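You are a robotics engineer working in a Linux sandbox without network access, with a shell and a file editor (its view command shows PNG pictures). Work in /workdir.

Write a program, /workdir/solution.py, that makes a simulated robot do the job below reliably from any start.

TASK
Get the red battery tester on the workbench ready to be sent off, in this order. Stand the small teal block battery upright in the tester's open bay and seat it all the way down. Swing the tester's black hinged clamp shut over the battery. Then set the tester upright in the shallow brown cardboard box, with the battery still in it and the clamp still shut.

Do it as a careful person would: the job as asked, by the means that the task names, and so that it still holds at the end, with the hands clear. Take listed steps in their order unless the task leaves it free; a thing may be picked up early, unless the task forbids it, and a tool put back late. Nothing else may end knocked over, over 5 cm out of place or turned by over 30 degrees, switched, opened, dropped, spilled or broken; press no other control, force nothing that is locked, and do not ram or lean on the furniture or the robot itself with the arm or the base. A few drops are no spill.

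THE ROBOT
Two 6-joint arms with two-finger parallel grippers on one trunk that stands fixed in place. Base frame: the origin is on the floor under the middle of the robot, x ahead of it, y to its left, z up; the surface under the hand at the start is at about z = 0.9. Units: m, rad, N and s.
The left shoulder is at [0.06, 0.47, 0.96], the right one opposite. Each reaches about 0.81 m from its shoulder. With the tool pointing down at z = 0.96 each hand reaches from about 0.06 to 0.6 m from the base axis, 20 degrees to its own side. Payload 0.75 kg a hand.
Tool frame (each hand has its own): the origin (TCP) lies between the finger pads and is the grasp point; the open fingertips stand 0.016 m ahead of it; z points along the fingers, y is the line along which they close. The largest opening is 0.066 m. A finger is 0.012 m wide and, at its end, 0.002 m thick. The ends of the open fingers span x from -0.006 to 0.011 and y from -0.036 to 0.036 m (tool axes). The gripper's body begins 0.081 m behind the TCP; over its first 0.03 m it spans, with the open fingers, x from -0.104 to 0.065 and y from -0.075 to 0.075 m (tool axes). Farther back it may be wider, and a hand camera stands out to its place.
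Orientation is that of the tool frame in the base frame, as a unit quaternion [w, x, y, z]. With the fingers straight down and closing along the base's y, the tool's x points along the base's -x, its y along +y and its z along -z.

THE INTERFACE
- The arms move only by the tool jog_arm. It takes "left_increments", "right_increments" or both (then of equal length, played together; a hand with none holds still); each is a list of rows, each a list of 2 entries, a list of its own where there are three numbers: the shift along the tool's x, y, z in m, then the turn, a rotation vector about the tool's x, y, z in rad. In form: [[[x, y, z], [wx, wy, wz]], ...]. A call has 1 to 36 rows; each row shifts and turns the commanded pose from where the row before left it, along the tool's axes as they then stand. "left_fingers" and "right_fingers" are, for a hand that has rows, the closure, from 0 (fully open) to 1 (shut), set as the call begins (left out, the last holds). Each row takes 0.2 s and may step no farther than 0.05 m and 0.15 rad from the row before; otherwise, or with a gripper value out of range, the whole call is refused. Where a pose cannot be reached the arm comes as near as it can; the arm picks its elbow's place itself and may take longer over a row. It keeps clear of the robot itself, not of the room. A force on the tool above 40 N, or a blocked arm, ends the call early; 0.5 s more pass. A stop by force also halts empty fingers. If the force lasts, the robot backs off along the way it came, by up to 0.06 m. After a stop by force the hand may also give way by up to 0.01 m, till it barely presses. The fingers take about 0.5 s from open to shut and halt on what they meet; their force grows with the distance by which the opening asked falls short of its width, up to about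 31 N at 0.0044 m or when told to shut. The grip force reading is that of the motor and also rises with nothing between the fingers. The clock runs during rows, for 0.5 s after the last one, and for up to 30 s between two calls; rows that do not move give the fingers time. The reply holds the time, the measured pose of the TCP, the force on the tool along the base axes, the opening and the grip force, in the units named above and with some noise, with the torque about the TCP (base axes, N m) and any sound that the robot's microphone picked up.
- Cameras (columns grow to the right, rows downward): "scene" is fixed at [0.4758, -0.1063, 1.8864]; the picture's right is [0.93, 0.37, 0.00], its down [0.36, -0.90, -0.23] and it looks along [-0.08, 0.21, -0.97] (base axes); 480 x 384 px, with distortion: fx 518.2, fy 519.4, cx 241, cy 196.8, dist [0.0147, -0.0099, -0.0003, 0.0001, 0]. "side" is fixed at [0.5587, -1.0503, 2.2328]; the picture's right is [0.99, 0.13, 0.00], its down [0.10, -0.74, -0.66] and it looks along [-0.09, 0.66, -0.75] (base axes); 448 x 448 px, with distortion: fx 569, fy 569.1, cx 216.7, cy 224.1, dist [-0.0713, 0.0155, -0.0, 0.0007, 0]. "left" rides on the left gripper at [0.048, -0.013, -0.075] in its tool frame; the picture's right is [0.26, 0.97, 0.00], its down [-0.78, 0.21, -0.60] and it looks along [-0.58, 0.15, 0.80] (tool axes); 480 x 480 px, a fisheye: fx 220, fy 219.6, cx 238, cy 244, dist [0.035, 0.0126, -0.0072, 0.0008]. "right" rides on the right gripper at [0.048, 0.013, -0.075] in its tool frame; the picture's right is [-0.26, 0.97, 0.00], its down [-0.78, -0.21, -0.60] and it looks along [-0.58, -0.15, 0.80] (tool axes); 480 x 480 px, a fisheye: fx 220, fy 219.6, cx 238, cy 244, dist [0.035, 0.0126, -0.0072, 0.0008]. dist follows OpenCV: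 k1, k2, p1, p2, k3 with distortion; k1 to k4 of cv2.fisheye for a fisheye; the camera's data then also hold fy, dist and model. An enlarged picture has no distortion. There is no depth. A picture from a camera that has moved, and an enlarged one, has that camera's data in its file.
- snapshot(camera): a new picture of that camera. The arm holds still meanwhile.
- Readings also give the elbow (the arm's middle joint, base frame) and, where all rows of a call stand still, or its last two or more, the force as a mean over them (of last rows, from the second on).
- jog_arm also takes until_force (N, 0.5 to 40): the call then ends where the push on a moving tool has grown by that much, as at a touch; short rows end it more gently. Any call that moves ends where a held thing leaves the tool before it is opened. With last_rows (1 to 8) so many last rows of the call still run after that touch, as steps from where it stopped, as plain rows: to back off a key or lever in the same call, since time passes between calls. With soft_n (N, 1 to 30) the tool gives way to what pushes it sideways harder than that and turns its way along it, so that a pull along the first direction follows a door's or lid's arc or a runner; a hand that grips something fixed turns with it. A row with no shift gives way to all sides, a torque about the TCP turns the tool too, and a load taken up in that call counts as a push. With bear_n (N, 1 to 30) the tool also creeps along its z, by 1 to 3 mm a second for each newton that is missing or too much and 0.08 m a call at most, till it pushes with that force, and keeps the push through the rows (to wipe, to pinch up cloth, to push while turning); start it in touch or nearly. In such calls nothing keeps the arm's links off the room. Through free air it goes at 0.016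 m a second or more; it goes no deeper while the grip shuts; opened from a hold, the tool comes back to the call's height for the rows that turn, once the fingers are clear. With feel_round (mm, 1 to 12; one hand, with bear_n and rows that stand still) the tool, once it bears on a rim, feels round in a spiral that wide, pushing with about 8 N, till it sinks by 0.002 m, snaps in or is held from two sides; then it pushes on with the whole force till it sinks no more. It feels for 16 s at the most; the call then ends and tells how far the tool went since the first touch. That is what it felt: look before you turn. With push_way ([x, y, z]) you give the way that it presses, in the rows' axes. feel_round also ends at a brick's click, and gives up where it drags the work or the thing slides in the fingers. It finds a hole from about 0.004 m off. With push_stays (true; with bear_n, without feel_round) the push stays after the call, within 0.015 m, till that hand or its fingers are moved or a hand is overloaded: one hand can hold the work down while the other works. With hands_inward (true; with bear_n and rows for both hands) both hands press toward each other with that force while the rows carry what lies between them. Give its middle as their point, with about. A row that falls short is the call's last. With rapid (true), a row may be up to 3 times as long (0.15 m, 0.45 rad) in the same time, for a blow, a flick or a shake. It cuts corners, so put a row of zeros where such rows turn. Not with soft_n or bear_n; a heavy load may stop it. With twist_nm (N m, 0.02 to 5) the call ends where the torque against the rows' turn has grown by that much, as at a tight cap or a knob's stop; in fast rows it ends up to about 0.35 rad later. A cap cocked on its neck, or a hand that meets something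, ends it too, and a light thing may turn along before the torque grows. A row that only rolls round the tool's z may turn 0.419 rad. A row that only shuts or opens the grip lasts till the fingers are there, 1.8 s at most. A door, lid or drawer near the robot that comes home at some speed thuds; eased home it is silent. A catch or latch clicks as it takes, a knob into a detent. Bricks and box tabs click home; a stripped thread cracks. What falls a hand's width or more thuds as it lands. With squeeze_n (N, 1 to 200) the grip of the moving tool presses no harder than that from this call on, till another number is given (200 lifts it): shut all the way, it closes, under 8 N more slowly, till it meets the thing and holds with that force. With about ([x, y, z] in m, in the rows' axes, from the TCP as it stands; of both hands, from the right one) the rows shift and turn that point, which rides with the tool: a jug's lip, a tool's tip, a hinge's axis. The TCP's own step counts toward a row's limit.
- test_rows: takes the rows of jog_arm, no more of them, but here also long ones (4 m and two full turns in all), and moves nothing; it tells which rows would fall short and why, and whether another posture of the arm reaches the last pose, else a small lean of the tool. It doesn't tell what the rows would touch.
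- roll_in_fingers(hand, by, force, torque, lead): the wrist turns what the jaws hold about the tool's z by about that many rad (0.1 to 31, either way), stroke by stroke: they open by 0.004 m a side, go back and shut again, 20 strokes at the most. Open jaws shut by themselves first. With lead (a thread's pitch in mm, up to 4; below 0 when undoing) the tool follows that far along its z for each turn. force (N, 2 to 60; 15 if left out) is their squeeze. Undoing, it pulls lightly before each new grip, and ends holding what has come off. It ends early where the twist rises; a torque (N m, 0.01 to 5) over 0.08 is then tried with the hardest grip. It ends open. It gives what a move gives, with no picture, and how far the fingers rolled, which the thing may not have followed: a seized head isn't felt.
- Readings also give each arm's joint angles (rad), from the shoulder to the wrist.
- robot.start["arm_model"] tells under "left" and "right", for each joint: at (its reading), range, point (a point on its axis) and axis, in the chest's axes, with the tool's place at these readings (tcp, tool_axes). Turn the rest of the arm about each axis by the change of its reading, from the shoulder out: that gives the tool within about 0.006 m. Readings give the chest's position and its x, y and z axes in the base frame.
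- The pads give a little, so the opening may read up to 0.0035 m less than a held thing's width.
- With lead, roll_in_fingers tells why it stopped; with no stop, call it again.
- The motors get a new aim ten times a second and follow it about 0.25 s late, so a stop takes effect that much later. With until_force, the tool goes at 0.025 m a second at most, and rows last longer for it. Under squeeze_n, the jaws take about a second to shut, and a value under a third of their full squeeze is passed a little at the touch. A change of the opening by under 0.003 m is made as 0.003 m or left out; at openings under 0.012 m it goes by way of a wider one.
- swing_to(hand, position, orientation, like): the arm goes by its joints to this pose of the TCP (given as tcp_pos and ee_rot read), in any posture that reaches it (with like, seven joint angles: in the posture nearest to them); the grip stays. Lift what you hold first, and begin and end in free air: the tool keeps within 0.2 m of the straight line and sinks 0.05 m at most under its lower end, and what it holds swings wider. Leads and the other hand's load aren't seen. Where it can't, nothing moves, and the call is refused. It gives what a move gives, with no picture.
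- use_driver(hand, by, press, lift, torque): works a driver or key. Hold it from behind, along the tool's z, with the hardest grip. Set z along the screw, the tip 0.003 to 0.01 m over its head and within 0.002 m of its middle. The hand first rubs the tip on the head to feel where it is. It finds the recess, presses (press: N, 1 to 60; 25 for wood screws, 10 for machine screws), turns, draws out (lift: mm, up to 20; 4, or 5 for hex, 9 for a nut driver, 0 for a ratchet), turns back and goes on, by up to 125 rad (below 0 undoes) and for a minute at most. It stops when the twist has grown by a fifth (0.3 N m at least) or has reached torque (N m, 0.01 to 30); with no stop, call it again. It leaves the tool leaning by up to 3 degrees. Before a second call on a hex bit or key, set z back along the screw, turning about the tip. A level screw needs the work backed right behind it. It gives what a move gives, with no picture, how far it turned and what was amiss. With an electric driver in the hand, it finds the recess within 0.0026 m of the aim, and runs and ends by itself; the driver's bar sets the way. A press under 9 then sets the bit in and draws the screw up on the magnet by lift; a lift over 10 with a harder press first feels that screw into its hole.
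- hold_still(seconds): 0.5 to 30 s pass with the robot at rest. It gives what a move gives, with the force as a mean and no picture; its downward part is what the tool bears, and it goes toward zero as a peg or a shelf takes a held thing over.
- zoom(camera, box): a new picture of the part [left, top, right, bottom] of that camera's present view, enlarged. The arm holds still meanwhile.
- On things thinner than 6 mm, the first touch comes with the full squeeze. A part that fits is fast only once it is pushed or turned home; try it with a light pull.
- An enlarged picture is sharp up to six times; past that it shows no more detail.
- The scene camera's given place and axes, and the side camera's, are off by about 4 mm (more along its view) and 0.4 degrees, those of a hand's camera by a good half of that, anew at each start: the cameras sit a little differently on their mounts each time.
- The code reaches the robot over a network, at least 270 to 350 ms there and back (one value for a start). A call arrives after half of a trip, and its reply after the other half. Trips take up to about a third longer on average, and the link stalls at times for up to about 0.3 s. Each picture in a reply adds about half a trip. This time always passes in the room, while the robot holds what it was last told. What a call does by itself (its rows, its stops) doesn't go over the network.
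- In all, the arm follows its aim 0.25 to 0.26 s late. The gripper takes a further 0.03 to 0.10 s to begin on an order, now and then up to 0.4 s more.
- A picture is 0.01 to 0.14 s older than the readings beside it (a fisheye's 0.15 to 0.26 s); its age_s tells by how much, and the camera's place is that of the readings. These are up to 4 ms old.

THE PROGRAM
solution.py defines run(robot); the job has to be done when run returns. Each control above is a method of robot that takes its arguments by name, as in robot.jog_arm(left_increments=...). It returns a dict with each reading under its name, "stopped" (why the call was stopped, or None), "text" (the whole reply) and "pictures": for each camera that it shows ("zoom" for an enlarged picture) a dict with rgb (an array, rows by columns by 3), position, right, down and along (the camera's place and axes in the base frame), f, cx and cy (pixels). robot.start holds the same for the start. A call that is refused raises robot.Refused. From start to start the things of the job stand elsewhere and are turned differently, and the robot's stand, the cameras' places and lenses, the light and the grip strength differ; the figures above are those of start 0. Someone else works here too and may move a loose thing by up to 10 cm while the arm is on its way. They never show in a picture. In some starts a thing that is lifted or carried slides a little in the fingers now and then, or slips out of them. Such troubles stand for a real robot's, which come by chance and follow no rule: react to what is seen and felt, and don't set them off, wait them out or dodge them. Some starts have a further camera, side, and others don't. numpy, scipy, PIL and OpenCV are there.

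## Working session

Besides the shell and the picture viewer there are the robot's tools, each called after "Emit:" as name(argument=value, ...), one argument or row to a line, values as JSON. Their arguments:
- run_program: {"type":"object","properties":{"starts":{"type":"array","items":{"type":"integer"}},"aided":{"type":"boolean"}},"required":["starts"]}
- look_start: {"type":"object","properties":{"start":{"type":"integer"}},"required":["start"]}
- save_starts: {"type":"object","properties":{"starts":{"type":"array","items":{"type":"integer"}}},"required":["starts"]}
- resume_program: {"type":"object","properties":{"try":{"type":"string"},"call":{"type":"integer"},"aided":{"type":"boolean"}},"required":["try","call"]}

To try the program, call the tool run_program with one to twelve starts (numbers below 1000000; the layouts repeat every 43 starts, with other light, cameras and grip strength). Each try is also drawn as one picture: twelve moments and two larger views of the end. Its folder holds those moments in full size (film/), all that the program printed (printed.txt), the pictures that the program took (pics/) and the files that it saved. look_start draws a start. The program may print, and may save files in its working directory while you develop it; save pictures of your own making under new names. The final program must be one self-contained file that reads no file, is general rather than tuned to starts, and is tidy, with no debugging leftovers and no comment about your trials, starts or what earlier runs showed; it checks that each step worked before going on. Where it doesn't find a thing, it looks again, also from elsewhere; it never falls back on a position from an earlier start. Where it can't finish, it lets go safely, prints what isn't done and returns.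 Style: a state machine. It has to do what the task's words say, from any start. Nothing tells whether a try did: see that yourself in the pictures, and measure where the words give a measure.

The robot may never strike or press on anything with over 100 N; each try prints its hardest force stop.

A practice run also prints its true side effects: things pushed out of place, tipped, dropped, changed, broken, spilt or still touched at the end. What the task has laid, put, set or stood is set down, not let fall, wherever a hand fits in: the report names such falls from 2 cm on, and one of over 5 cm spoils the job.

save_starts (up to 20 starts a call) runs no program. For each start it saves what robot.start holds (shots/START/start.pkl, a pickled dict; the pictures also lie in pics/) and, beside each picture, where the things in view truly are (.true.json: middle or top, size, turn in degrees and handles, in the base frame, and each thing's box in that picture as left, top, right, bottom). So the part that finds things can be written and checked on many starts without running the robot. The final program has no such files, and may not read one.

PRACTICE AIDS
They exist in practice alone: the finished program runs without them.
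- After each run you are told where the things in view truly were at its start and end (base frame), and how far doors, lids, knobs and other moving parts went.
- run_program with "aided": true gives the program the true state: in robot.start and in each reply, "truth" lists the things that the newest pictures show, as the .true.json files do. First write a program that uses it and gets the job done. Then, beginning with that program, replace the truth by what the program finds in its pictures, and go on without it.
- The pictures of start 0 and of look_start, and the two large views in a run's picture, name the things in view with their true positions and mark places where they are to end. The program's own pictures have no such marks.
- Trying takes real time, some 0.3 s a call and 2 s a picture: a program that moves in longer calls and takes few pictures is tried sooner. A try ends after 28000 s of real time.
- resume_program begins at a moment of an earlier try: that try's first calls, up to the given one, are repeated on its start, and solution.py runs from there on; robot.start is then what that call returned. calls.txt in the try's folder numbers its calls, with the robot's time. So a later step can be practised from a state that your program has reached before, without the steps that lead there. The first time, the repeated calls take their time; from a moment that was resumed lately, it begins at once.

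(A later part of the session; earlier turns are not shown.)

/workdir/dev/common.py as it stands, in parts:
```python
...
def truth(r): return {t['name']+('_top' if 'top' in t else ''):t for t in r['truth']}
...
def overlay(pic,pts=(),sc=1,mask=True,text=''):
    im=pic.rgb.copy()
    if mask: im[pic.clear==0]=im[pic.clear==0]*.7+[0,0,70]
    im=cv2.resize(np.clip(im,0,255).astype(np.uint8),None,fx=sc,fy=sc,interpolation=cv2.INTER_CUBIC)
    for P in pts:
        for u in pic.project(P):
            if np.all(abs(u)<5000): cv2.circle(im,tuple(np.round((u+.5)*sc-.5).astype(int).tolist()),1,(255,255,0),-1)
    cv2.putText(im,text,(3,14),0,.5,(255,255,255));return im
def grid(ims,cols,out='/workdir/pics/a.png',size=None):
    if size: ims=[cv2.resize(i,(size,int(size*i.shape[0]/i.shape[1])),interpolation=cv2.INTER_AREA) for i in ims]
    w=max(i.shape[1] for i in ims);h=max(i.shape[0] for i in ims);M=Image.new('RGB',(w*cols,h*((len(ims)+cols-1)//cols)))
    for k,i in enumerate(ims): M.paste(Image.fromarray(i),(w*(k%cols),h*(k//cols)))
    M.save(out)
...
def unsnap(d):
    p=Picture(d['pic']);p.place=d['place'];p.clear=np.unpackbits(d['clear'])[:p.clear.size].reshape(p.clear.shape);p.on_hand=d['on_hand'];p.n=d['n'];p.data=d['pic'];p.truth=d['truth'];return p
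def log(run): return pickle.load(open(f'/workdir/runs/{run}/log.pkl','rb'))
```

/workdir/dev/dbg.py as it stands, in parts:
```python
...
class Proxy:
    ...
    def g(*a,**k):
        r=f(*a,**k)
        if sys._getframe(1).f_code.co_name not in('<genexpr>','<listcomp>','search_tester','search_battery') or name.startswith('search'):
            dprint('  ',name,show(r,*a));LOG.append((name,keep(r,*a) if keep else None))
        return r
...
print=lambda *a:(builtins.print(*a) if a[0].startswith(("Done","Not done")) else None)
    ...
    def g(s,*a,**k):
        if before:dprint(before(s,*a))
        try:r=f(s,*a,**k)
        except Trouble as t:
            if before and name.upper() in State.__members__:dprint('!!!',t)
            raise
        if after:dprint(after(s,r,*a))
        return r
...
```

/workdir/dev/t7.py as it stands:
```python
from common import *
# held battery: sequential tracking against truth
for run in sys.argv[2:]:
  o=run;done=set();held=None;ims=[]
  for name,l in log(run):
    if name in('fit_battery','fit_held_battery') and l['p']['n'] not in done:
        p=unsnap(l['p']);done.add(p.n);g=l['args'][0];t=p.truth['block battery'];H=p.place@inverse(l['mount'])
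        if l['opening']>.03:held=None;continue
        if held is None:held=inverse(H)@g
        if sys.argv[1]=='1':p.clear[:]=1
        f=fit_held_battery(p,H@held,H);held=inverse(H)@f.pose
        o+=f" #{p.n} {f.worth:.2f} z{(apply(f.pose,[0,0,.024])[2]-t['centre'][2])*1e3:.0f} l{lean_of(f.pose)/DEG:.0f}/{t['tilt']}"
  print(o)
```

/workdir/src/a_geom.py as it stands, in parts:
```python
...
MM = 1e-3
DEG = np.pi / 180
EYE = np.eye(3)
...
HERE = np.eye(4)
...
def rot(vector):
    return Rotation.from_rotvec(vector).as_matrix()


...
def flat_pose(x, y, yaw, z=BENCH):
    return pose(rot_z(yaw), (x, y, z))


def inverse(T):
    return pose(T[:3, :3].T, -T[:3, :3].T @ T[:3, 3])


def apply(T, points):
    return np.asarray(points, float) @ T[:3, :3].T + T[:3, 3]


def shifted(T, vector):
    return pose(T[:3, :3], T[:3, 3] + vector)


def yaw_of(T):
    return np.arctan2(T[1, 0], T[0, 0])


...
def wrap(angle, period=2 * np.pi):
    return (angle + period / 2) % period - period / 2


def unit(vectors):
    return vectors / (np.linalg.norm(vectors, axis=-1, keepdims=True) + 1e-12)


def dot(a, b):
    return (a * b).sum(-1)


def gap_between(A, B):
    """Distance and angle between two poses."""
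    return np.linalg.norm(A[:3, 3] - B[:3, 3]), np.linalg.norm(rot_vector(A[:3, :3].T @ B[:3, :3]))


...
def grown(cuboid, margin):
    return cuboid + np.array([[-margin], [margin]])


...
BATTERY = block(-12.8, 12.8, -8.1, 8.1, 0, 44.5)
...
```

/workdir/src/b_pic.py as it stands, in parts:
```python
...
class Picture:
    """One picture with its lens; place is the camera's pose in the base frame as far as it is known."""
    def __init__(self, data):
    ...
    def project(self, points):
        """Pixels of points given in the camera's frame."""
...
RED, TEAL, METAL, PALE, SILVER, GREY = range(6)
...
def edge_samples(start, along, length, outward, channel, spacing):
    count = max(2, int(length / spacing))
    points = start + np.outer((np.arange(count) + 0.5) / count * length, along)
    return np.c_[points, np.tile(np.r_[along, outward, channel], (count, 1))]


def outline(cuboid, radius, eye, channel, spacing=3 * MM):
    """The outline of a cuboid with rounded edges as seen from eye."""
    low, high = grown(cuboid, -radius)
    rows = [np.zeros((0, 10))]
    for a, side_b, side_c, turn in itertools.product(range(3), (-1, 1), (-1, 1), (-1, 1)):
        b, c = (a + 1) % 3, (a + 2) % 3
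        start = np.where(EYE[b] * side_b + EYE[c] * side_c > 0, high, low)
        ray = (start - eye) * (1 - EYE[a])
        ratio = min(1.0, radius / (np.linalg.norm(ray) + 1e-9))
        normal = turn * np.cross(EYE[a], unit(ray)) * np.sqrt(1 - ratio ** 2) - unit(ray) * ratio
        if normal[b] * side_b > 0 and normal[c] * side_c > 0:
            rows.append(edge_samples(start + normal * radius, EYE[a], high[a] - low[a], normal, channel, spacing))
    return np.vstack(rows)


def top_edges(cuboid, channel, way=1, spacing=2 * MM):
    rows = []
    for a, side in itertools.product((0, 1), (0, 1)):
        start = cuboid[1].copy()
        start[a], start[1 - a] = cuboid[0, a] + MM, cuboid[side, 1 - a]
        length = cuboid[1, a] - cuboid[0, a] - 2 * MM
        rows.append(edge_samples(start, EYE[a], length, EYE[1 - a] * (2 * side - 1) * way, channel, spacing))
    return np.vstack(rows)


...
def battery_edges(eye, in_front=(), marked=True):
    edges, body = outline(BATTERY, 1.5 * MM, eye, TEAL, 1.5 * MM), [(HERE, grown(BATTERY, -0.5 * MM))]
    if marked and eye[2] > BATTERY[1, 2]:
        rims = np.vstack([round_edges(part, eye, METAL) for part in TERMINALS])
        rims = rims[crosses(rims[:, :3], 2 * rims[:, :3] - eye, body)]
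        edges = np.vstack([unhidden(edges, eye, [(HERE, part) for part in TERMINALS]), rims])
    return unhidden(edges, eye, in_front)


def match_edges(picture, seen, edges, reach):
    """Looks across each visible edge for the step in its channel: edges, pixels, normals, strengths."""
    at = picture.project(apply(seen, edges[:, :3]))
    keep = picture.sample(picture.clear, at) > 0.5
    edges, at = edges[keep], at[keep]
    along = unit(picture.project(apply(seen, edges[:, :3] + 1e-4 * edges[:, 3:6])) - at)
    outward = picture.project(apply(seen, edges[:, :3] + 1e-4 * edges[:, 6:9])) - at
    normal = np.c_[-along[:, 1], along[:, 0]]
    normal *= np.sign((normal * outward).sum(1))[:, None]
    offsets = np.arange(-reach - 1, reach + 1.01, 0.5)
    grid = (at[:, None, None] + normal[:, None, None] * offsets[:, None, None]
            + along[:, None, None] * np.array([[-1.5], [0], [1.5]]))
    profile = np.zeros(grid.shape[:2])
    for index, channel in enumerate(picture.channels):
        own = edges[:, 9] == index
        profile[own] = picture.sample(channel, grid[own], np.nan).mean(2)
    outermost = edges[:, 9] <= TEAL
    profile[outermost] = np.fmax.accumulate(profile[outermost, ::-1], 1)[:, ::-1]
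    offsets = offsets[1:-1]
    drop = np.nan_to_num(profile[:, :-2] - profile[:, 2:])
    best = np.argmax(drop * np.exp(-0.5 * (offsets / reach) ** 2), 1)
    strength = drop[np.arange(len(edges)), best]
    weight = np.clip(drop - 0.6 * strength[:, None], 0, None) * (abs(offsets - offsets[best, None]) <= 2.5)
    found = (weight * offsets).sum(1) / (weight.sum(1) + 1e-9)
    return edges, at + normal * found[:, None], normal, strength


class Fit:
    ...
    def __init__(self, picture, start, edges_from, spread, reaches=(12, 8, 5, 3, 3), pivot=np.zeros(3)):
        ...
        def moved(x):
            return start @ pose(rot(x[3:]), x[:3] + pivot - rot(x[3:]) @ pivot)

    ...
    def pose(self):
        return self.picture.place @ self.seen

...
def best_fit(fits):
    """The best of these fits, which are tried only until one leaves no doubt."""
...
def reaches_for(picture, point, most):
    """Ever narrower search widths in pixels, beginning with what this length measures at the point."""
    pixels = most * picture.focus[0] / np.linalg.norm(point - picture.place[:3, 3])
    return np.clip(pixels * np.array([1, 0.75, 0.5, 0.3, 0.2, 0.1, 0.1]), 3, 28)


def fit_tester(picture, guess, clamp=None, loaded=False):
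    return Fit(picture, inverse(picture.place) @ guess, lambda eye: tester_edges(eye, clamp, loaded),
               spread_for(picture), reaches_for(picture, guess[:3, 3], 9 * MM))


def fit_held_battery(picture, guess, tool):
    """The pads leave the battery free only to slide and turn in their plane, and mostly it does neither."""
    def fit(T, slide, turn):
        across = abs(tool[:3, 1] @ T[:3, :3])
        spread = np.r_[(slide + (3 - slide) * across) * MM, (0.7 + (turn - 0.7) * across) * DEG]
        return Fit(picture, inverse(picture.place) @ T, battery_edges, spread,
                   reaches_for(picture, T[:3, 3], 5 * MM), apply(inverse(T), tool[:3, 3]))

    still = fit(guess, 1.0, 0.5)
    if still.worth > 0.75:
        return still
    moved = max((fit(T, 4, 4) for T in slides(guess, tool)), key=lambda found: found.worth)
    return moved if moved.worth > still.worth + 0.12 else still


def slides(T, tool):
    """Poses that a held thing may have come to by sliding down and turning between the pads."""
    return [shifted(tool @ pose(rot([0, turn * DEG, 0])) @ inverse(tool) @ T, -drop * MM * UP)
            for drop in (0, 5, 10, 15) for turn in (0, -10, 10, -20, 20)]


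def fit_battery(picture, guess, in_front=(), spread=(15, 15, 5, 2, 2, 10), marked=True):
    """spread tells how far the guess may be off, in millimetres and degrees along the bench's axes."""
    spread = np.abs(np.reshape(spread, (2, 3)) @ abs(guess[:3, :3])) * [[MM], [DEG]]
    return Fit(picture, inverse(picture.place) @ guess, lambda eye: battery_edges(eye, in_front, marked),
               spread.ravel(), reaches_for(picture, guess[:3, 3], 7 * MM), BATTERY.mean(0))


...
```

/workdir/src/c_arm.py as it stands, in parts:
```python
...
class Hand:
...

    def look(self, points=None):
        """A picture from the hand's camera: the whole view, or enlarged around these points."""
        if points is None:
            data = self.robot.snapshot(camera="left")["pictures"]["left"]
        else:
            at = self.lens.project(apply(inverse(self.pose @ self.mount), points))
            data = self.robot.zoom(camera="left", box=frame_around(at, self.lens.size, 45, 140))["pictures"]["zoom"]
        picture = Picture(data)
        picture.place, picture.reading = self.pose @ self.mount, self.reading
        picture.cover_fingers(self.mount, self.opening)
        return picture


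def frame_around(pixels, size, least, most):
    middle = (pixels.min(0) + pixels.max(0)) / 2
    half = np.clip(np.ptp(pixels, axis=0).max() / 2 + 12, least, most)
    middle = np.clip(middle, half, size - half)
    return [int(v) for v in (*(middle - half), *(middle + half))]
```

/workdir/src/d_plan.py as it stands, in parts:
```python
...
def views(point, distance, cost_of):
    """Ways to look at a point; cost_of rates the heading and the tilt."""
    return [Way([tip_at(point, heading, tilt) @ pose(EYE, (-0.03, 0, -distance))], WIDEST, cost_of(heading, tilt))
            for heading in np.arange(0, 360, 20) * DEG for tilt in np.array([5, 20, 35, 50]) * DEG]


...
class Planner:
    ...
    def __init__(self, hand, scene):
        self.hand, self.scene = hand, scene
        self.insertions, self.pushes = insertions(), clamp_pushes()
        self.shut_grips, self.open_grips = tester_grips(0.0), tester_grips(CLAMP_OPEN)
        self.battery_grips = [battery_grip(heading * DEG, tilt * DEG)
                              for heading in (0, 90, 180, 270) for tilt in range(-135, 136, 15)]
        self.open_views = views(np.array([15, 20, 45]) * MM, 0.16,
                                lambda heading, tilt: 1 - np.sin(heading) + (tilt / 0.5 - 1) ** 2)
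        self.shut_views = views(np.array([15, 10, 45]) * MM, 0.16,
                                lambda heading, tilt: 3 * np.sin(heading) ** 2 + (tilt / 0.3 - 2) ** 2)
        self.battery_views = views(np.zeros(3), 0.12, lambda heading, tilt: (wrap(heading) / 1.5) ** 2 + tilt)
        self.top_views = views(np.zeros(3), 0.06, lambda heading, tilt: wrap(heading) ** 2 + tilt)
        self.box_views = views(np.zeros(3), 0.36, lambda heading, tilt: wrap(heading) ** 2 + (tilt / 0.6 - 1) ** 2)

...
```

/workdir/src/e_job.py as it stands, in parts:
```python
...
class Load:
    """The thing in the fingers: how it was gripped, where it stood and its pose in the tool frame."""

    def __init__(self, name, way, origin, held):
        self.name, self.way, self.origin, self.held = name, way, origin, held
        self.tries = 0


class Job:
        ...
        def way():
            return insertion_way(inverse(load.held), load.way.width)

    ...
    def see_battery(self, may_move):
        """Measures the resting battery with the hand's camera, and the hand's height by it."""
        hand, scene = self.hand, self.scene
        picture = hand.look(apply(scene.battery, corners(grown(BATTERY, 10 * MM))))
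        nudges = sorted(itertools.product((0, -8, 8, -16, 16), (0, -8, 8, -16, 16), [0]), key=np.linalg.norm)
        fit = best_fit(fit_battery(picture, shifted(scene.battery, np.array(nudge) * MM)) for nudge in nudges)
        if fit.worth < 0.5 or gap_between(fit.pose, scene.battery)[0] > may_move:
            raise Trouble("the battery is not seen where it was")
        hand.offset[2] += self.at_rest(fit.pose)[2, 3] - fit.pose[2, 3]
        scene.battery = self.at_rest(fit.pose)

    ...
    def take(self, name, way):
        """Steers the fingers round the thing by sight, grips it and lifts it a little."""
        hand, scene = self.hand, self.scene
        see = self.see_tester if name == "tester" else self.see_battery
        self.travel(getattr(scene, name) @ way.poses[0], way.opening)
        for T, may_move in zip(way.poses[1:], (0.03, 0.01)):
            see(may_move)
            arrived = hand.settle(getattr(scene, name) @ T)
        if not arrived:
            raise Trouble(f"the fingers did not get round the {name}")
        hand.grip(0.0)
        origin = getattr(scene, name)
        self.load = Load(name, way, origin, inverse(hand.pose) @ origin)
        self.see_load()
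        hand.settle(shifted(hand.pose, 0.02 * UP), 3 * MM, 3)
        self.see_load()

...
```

```bash
cd /workdir && python3 - <<'E'
c=open('src/c_arm.py').read()
c=c[:c.index("def frame_around(")].rstrip()+"\n"
old=c[c.index("            at = self.lens.project("):c.index("        picture = Picture(data)")]
c=c.replace(old,'''            data = self.robot.zoom(camera="left", box=self.frame_around(points))["pictures"]["zoom"]
''')
c=c.replace('''    def look(self, points=None):''','''    def frame_around(self, points):
        """The part of the fisheye's view that holds these points, kept off its rim where it enlarges badly."""
        at = self.lens.project(apply(inverse(self.pose @ self.mount), points)) - self.lens.centre
        half = np.clip(np.ptp(at, axis=0).max() / 2 + 10, 45, 140)
        box = np.clip((at.min(0) + at.max(0)) / 2, -170, 170) + [[-half], [half]]
        far = abs(box).max(0)
        far *= min(1, 230 / np.linalg.norm(far))
        return (np.clip(box, -far, far) + self.lens.centre).astype(int).ravel().tolist()

    def look(self, points=None):''')
open('src/c_arm.py','w').write(c)
d=open('src/d_plan.py').read()
d=d.replace("pose(EYE, (-0.03, 0, -distance))","pose(EYE, (-0.018, 0, -distance))").replace("* MM, 0.16,","* MM, 0.145,")
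open('src/d_plan.py','w').write(d)
b=open('src/b_pic.py').read()
b=b.replace("offsets = np.arange(-reach - 1, reach + 1.01, 0.5)","step = max(0.5, reach / 30)\n    offsets = np.arange(-reach - 2 * step, reach + 2.01 * step, step)")
b=b.replace("(abs(offsets - offsets[best, None]) <= 2.5)","(abs(offsets - offsets[best, None]) <= 5 * step)")
b=b.replace("np.clip(pixels * np.array([1, 0.75, 0.5, 0.3, 0.2, 0.1, 0.1]), 3, 28)","np.r_[np.geomspace(max(pixels, 3), 3, 7), 3]")
b=b.replace("spread.ravel(), reaches_for(picture, guess[:3, 3], 7 * MM)","spread.ravel(), reaches_for(picture, guess[:3, 3], 10 * MM)").replace("reaches_for(picture, T[:3, 3], 5 * MM)","reaches_for(picture, T[:3, 3], 8 * MM)").replace("reaches_for(picture, guess[:3, 3], 9 * MM)","reaches_for(picture, guess[:3, 3], 11 * MM)")
b=b.replace("spread=(15, 15, 5, 2, 2, 10)","spread=(15, 15, 6, 2, 2, 5)")
b=b.replace("for drop in (0, 5, 10, 15) for turn in (0, -10, 10, -20, 20)]","for drop in (0, 6, 12) for turn in (0, -12, 12)]")
open('src/b_pic.py','w').write(b)
E
cd dev; python3 t7.py 0 014_start1 013_start2 013_start5 012_start3; cat > t8.py <<'E'
from common import *
ims=[]
for run in sys.argv[1:]:
  o=run;done=set()
  for name,l in log(run):
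    if name=='best_fit' and l['opening']>.03 and l['p']['n'] not in done and len(done)<5 and l['share'] and l['p']['truth']['block battery']['centre'][2]<.93:
        p=unsnap(l['p']);done.add(p.n);t=p.truth['block battery'];g=p.place@l['seen'];g=flat_pose(g[0,3]+.004,g[1,3]-.004,t['yaw']*DEG)
        f=best_fit(fit_battery(p,shifted(g,np.array(n)*MM)) for n in sorted(itertools.product((0,-12,12),(0,-12,12),[0]),key=np.linalg.norm))
        o+=f" #{p.n} old{l['share']:.2f} z{(p.place@l['seen'])[2,3]*1e3-900:.0f} new{f.worth:.2f} z{f.pose[2,3]*1e3-900:.0f} dy{wrap(yaw_of(f.pose)-t['yaw']*DEG,np.pi)/DEG:.0f};"
        p.rgb=255*(p.rgb/255)**.7;ims.append(overlay(p,[apply(f.seen,battery_edges(inverse(f.seen)[:3,3])[:,:3])],text=f"{p.n}"))
  print(o)
grid(ims[:8],4,size=330)
E
python3 t8.py 014_start1 014_start4 014_start2
```

```text
014_start1 #22 0.60 z1 l13/0 #24 0.60 z2 l13/0 #26 0.58 z-2 l0/16 #40 0.19 z3 l68/2 #42 0.40 z-12 l52/2 #47 0.42 z-7 l56/3 #50 0.56 z-14 l55/6 #55 0.58 z-15 l55/7 #58 0.58 z-15 l55/8
013_start2 #20 0.84 z1 l0/0 #22 0.84 z1 l0/1 #26 0.77 z-4 l0/0 #41 0.59 z-3 l0/0 #43 0.57 z-3 l1/1 #46 0.73 z-12 l1/0 #48 0.74 z-5 l2/2 #52 0.73 z-3 l3/4 #54 0.72 z-3 l2/3 #56 0.72 z-3 l2/3
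013_start5 #33 0.39 z1 l1/0 #35 0.73 z4 l19/7 #39 0.77 z2 l16/9 #41 0.77 z4 l18/10 #45 0.63 z1 l15/10 #46 0.66 z0 l15/10 #47 0.69 z-0 l15/10 #71 0.38 z-0 l1/1 #73 0.53 z0 l1/1 #78 0.81 z-2 l4/5 #80 0.81 z-1 l3/4 #84 0.80 z0 l1/2 #87 0.80 z-1 l3/4 #90 0.80 z2 l1/2
012_start3 #20 0.49 z2 l4/0 #22 0.71 z2 l4/0 #26 0.90 z4 l4/0 #28 0.88 z2 l3/1 #32 0.87 z2 l3/1 #34 0.82 z3 l3/1
014_start1 #16 old0.74 z-1 new0.76 z-1 dy3; #18 old0.77 z0 new0.78 z1 dy2; #35 old0.63 z-3 new0.62 z-7 dy8; #37 old0.61 z-2 new0.39 z-3 dy7;
014_start4 #16 old0.55 z5 new0.55 z5 dy0; #18 old0.53 z0 new0.44 z2 dy-5;
014_start2 #17 old0.94 z9 new0.94 z9 dy3; #19 old0.80 z1 new0.79 z1 dy2; #38 old0.78 z1 new0.78 z0 dy3; #40 old0.78 z-1 new0.76 z-1 dy4; #101 old0.77 z11 new0.74 z8 dy4;
```

View /workdir/pics/a.png

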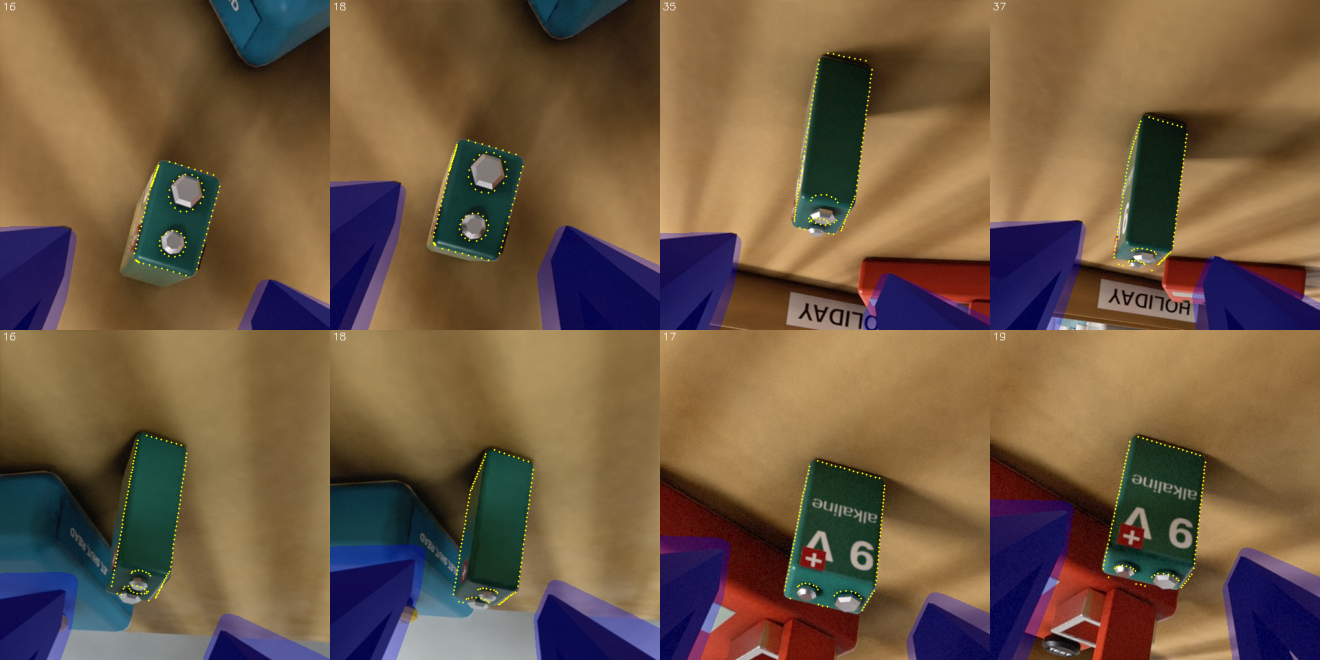

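```bash
cd /workdir && python3 - <<'E'
b=open('src/b_pic.py').read()
old=b[b.index("def outline("):b.index("def top_edges(")]
b=b.replace(old,'''def outline(cuboid, radius, eye, channel, spacing=3 * MM, glances=(0.0,)):
    """The outline of a cuboid with rounded edges as seen from eye.

    A glossy face loses its colour when it is seen at less than some glancing angle, whose sine lies among
    the glances; only the edges are given that bound the colour at all of them.
    """
    low, high = grown(cuboid, -radius)
    rows = [np.zeros((0, 10))]
    for a, side_b, side_c, turn in itertools.product(range(3), (-1, 1), (-1, 1), (-1, 1)):
        b, c = (a + 1) % 3, (a + 2) % 3
        start = np.where(EYE[b] * side_b + EYE[c] * side_c > 0, high, low)
        ray = (start - eye) * (1 - EYE[a])
        length = np.hypot(np.linalg.norm(ray), (low[a] + high[a]) / 2 - eye[a])
        ratios = np.minimum((radius + length * np.array(glances)) / (np.linalg.norm(ray) + 1e-9), 1)[:, None]
        normals = turn * np.cross(EYE[a], unit(ray)) * np.sqrt(1 - ratios ** 2) - unit(ray) * ratios
        if (normals[:, [b, c]] * [side_b, side_c] > 0).all():
            rows.append(edge_samples(start + normals[0] * radius, EYE[a], high[a] - low[a], normals[0], channel,
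                                     spacing))
    return np.vstack(rows)


''')
b=b.replace("edges, body = outline(BATTERY, 1.5 * MM, eye, TEAL, 1.5 * MM), [(HERE, grown(BATTERY, -0.5 * MM))]","edges = outline(BATTERY, 1.5 * MM, eye, TEAL, 1.5 * MM, (0.14, 0.3))")
b=b.replace("2 * rims[:, :3] - eye, body)]","2 * rims[:, :3] - eye, [(HERE, grown(BATTERY, -0.5 * MM))])]")
b=b.replace('''    moved = max((fit(T, 4, 4) for T in slides(guess, tool)), key=lambda found: found.worth)
    return moved if moved.worth > still.worth + 0.12 else still
''','''    moved = [fit(T, 4, 4) for T in slides(guess, tool)]
    return max([still] + moved, key=lambda found: found.worth + 0.12 * (found is still)
               - np.dot(gap_between(found.pose, guess), (3, 0.3)))
''')
open('src/b_pic.py','w').write(b)
e=open('src/e_job.py').read()
e=e.replace('''    def __init__(self, name, way, origin, held):
        self.name, self.way, self.origin, self.held = name, way, origin, held
        self.tries = 0
''','''    def __init__(self, name, way, origin, tool):
        self.name, self.way, self.origin, self.tries = name, way, origin, 0
        held, planned = inverse(tool) @ origin, inverse(way.poses[-1])
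        self.held = pose(rot(np.cross(held[:3, :3] @ planned[1, :3], EYE[1]))) @ held
        self.held[1, 3] = planned[1, 3]
''').replace('''"""The thing in the fingers: how it was gripped, where it stood and its pose in the tool frame."""''','''"""The thing in the fingers: how it was gripped, where it stood and its pose between the pads."""''')
e=e.replace('''        origin = getattr(scene, name)
        self.load = Load(name, way, origin, inverse(hand.pose) @ origin)
''','''        self.load = Load(name, way, getattr(scene, name), hand.pose)
''')
e=e.replace("itertools.product((0, -8, 8, -16, 16), (0, -8, 8, -16, 16), [0])","itertools.product((0, -12, 12), (0, -12, 12), [0])")
open('src/e_job.py','w').write(e)
t=open('dev/t7.py').read().replace("if held is None:held=inverse(H)@g","if held is None:\n            held=inverse(H)@g;ax=held[1,:3]*(abs(held[1,:3])>.7);held=pose(rot(np.cross(held[:3,:3]@unit(ax),EYE[1])))@held;held[1,3]=0")
open('dev/t7.py','w').write(t)
E
cd dev; python3 t7.py 0 014_start1 014_start2 013_start5 012_start3; python3 t8.py 014_start1 014_start4 014_start2
```

```text
014_start1 #22 0.13 z0 l0/0 #24 0.17 z2 l0/0 #26 0.19 z-1 l13/16 #40 0.00 z7 l75/2 #42 0.30 z-10 l88/2 #47 0.34 z-4 l92/3 #50 0.49 z-8 l90/6 #55 0.37 z-7 l91/7 #58 0.30 z-6 l90/8
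014_start2 #22 0.71 z-1 l1/0 #24 0.81 z-2 l0/1 #28 0.78 z-6 l1/1 #43 0.36 z-4 l0/1 #45 0.36 z-4 l1/1 #49 0.38 z-13 l4/5 #52 0.41 z-4 l4/5 #56 0.38 z-2 l4/4 #61 0.38 z-2 l5/5 #65 0.38 z-2 l4/5 #69 0.38 z-2 l5/5 #73 0.41 z-2 l5/5 #79 0.36 z4 l4/3 #106 0.27 z-3 l1/1 #108 0.36 z-3 l1/1 #112 0.41 z-12 l1/3 #115 0.41 z-2 l1/2 #119 0.41 z-2 l1/2 #122 0.38 z-1 l1/3 #125 0.34 z1 l1/2 #130 0.36 z0 l1/3
013_start5 #33 0.34 z-2 l3/0 #35 0.43 z4 l12/7 #39 0.38 z5 l10/9 #41 0.67 z3 l13/10 #45 0.28 z1 l12/10 #46 0.28 z2 l12/10 #47 0.28 z2 l12/10 #71 0.70 z4 l1/1 #73 0.69 z5 l1/1 #78 0.78 z3 l4/5 #80 0.77 z3 l3/4 #84 0.75 z4 l1/2 #87 0.74 z2 l2/4 #90 0.80 z5 l1/2
012_start3 #20 0.34 z0 l0/0 #22 0.58 z0 l0/0 #26 0.85 z3 l1/0 #28 0.89 z3 l3/1 #32 0.87 z3 l3/1 #34 0.85 z3 l3/1
014_start1 #16 old0.74 z-1 new0.55 z4 dy-1; #18 old0.77 z0 new0.36 z2 dy1; #35 old0.63 z-3 new0.66 z-6 dy3; #37 old0.61 z-2 new0.43 z-4 dy0;
014_start4 #16 old0.55 z5 new0.59 z8 dy-6; #18 old0.53 z0 new0.60 z2 dy-3;
014_start2 #17 old0.94 z9 new0.90 z10 dy3; #19 old0.80 z1 new0.79 z1 dy2; #38 old0.78 z1 new0.78 z3 dy2; #40 old0.78 z-1 new0.82 z1 dy2; #101 old0.77 z11 new0.80 z11 dy3;
```

```bash
cd /workdir && ls && wc -l src/*.py dev/*.py && cat mk.sh && cat src/a_geom.py
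```

```text
__pycache__
dev
mk.sh
mont.py
pics
runs
shots
solution.py
src
start0
tab.py
   154 src/a_geom.py
   502 src/b_pic.py
   192 src/c_arm.py
   343 src/d_plan.py
   445 src/e_job.py
    14 dev/a6.py
    56 dev/base.py
    33 dev/cal1.py
    26 dev/cal2.py
    47 dev/cal3.py
    40 dev/common.py
    80 dev/dbg.py
    21 dev/e1.py
    15 dev/e2.py
    37 dev/e3.py
    25 dev/e4.py
    22 dev/e5.py
    14 dev/e6.py
    90 dev/fit.py
    34 dev/p1.py
     5 dev/sight.py
    10 dev/sum.py
    18 dev/t1.py
    19 dev/t2.py
    27 dev/t3.py
    18 dev/t4.py
    23 dev/t5.py
    14 dev/t6.py
    14 dev/t7.py
    12 dev/t8.py
    25 dev/tri.py
    12 dev/v10.py
     9 dev/v11.py
    17 dev/v12.py
    13 dev/v13.py
    16 dev/v2.py
    17 dev/v3.py
    12 dev/v4.py
     7 dev/v5.py
     7 dev/v6.py
     8 dev/v7.py
    18 dev/v8.py
     9 dev/v9.py
  2520 total
#!/bin/sh
cd /workdir
if [ "$1" = final ]; then cat src/[a-e]_*.py > solution.py; else cat src/[a-e]_*.py dev/dbg.py > solution.py; fi
python3 -m py_compile solution.py && echo built
import contextlib
import enum
import functools
import itertools

import cv2
import numpy as np
from scipy.ndimage import map_coordinates
from scipy.spatial.transform import Rotation

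MM = 1e-3
DEG = np.pi / 180
EYE = np.eye(3)
UP = EYE[2]
HERE = np.eye(4)
BENCH = 0.9


# ---------------------------------------------------------------- geometry

def rot(vector):
    return Rotation.from_rotvec(vector).as_matrix()


def rot_vector(matrix):
    return Rotation.from_matrix(matrix).as_rotvec()


def rot_z(angle):
    return rot(UP * angle)


def pose(matrix=EYE, point=(0, 0, 0)):
    out = np.eye(4)
    out[:3, :3], out[:3, 3] = matrix, point
    return out


def flat_pose(x, y, yaw, z=BENCH):
    return pose(rot_z(yaw), (x, y, z))


def inverse(T):
    return pose(T[:3, :3].T, -T[:3, :3].T @ T[:3, 3])


def apply(T, points):
    return np.asarray(points, float) @ T[:3, :3].T + T[:3, 3]


def shifted(T, vector):
    return pose(T[:3, :3], T[:3, 3] + vector)


def yaw_of(T):
    return np.arctan2(T[1, 0], T[0, 0])


def lean_of(T):
    return np.arccos(np.clip(T[2, 2], -1, 1))


def wrap(angle, period=2 * np.pi):
    return (angle + period / 2) % period - period / 2


def unit(vectors):
    return vectors / (np.linalg.norm(vectors, axis=-1, keepdims=True) + 1e-12)


def dot(a, b):
    return (a * b).sum(-1)


def gap_between(A, B):
    """Distance and angle between two poses."""
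    return np.linalg.norm(A[:3, 3] - B[:3, 3]), np.linalg.norm(rot_vector(A[:3, :3].T @ B[:3, :3]))


def block(x0, x1, y0, y1, z0, z1):
    """A cuboid, given in millimetres, as its lowest and highest corner."""
    return np.array([[x0, y0, z0], [x1, y1, z1]]) * MM


def corners(cuboid):
    return np.array(list(itertools.product(*cuboid.T)))


def grown(cuboid, margin):
    return cuboid + np.array([[-margin], [margin]])


def tool_axes(heading, tilt):
    """Fingers down, leaning by tilt towards heading; the hand camera looks that way too."""
    return rot_z(heading) @ rot([0, -tilt, 0]) @ np.diag([-1.0, 1.0, -1.0])


# ---------------------------------------------------------------- shapes
# Tester frame: origin under the middle of the case, y towards the clamp's post.
# Battery frame: origin under its foot. In both, the plus mark lies towards x.
# A solid is a pose together with a cuboid.

CASE = block(-60, 60, -50, 50, 0, 30)
COLLAR = block(13.8, 54.2, 8.9, 41.1, 30, 43.5)
BAY = block(18, 50, 13, 37, 30, 43.5)
POST = block(22, 46, 43.1, 50, 28, 78.8)
DISPLAY = block(-51.8, 3.6, 8.9, 35.3, 30, 30.6)
BUTTON = block(24, 44, -32, -12, 30, 40.5)
LAMPS = [block(-45.4, -34.6, -27.6, -16.8, 30, 30), block(-23.4, -12.6, -27.6, -16.8, 30, 30)]
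SEAT = np.array([34, 25, 30]) * MM
HINGE = np.array([34, 53, 85]) * MM
CLAMP_OPEN = 115 * DEG
CLAMP_PLATE = block(-15.5, 15.5, -41, -1.5, -3.5, -0.4)
CLAMP_TAB = block(-9, 9, -62, -38, -5.5, 3)
CLAMP_CONTACTS = block(-13, 13, -36, -20, -4, -3.5)
BATTERY = block(-12.8, 12.8, -8.1, 8.1, 0, 44.5)
PLUS_LABEL = block(4, 10.5, -8.7, 8.7, 37, 43.5)
TERMINALS = [block(3.2, 9.4, -3.1, 3.1, 44.5, 49.3), block(-10.3, -2.1, -4.1, 4.1, 44.5, 49.3)]
BATTERY_RESTS = [HERE, pose(rot([np.pi / 2, 0, 0]), (0, BATTERY[1, 2] / 2, BATTERY[1, 1])),
                 pose(rot([0, np.pi / 2, 0]), (-BATTERY[1, 2] / 2, 0, BATTERY[1, 0]))]
BOX = block(-210, 210, -140, 140, 0, 60)
BOX_WALL, BOX_FLOOR = 3 * MM, 4 * MM
WIDEST = 66 * MM
TIP = np.array([3, 0, 16]) * MM
FINGER_SECTIONS = np.array([[16, -3, 9, 0, 2], [-9, -10, 16, 1, 12], [-34, -19, 22, 2, 23],
                            [-54, -25, 32, 3, 26], [-75, -19, 22, 4, 26]]) * MM


def clamp_frame(angle):
    return pose(rot([-angle, 0, 0]), HINGE)


def clamp_solids(angle, T=HERE):
    return [(T @ clamp_frame(angle), part) for part in (CLAMP_PLATE, CLAMP_TAB)]


def tester_solids(T, clamp):
    return [(T, part) for part in (CASE, COLLAR, POST, BUTTON)] + clamp_solids(clamp, T)


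def box_solids(T):
    walls = []
    for axis, side in itertools.product((0, 1), (0, 1)):
        wall = BOX.copy()
        wall[1 - side, axis] = BOX[side, axis] + BOX_WALL * (1 - 2 * side)
        walls.append((T, wall))
    return walls


def finger_slices(opening):
    """The corners of the fingers' cross-sections in the tool frame: finger, section, corner."""
    return np.array([[[[x, side * (opening / 2 + y), z] for x in (x0, x1) for y in (y0, y1)]
                      for z, x0, x1, y0, y1 in FINGER_SECTIONS] for side in (-1, 1)])
```

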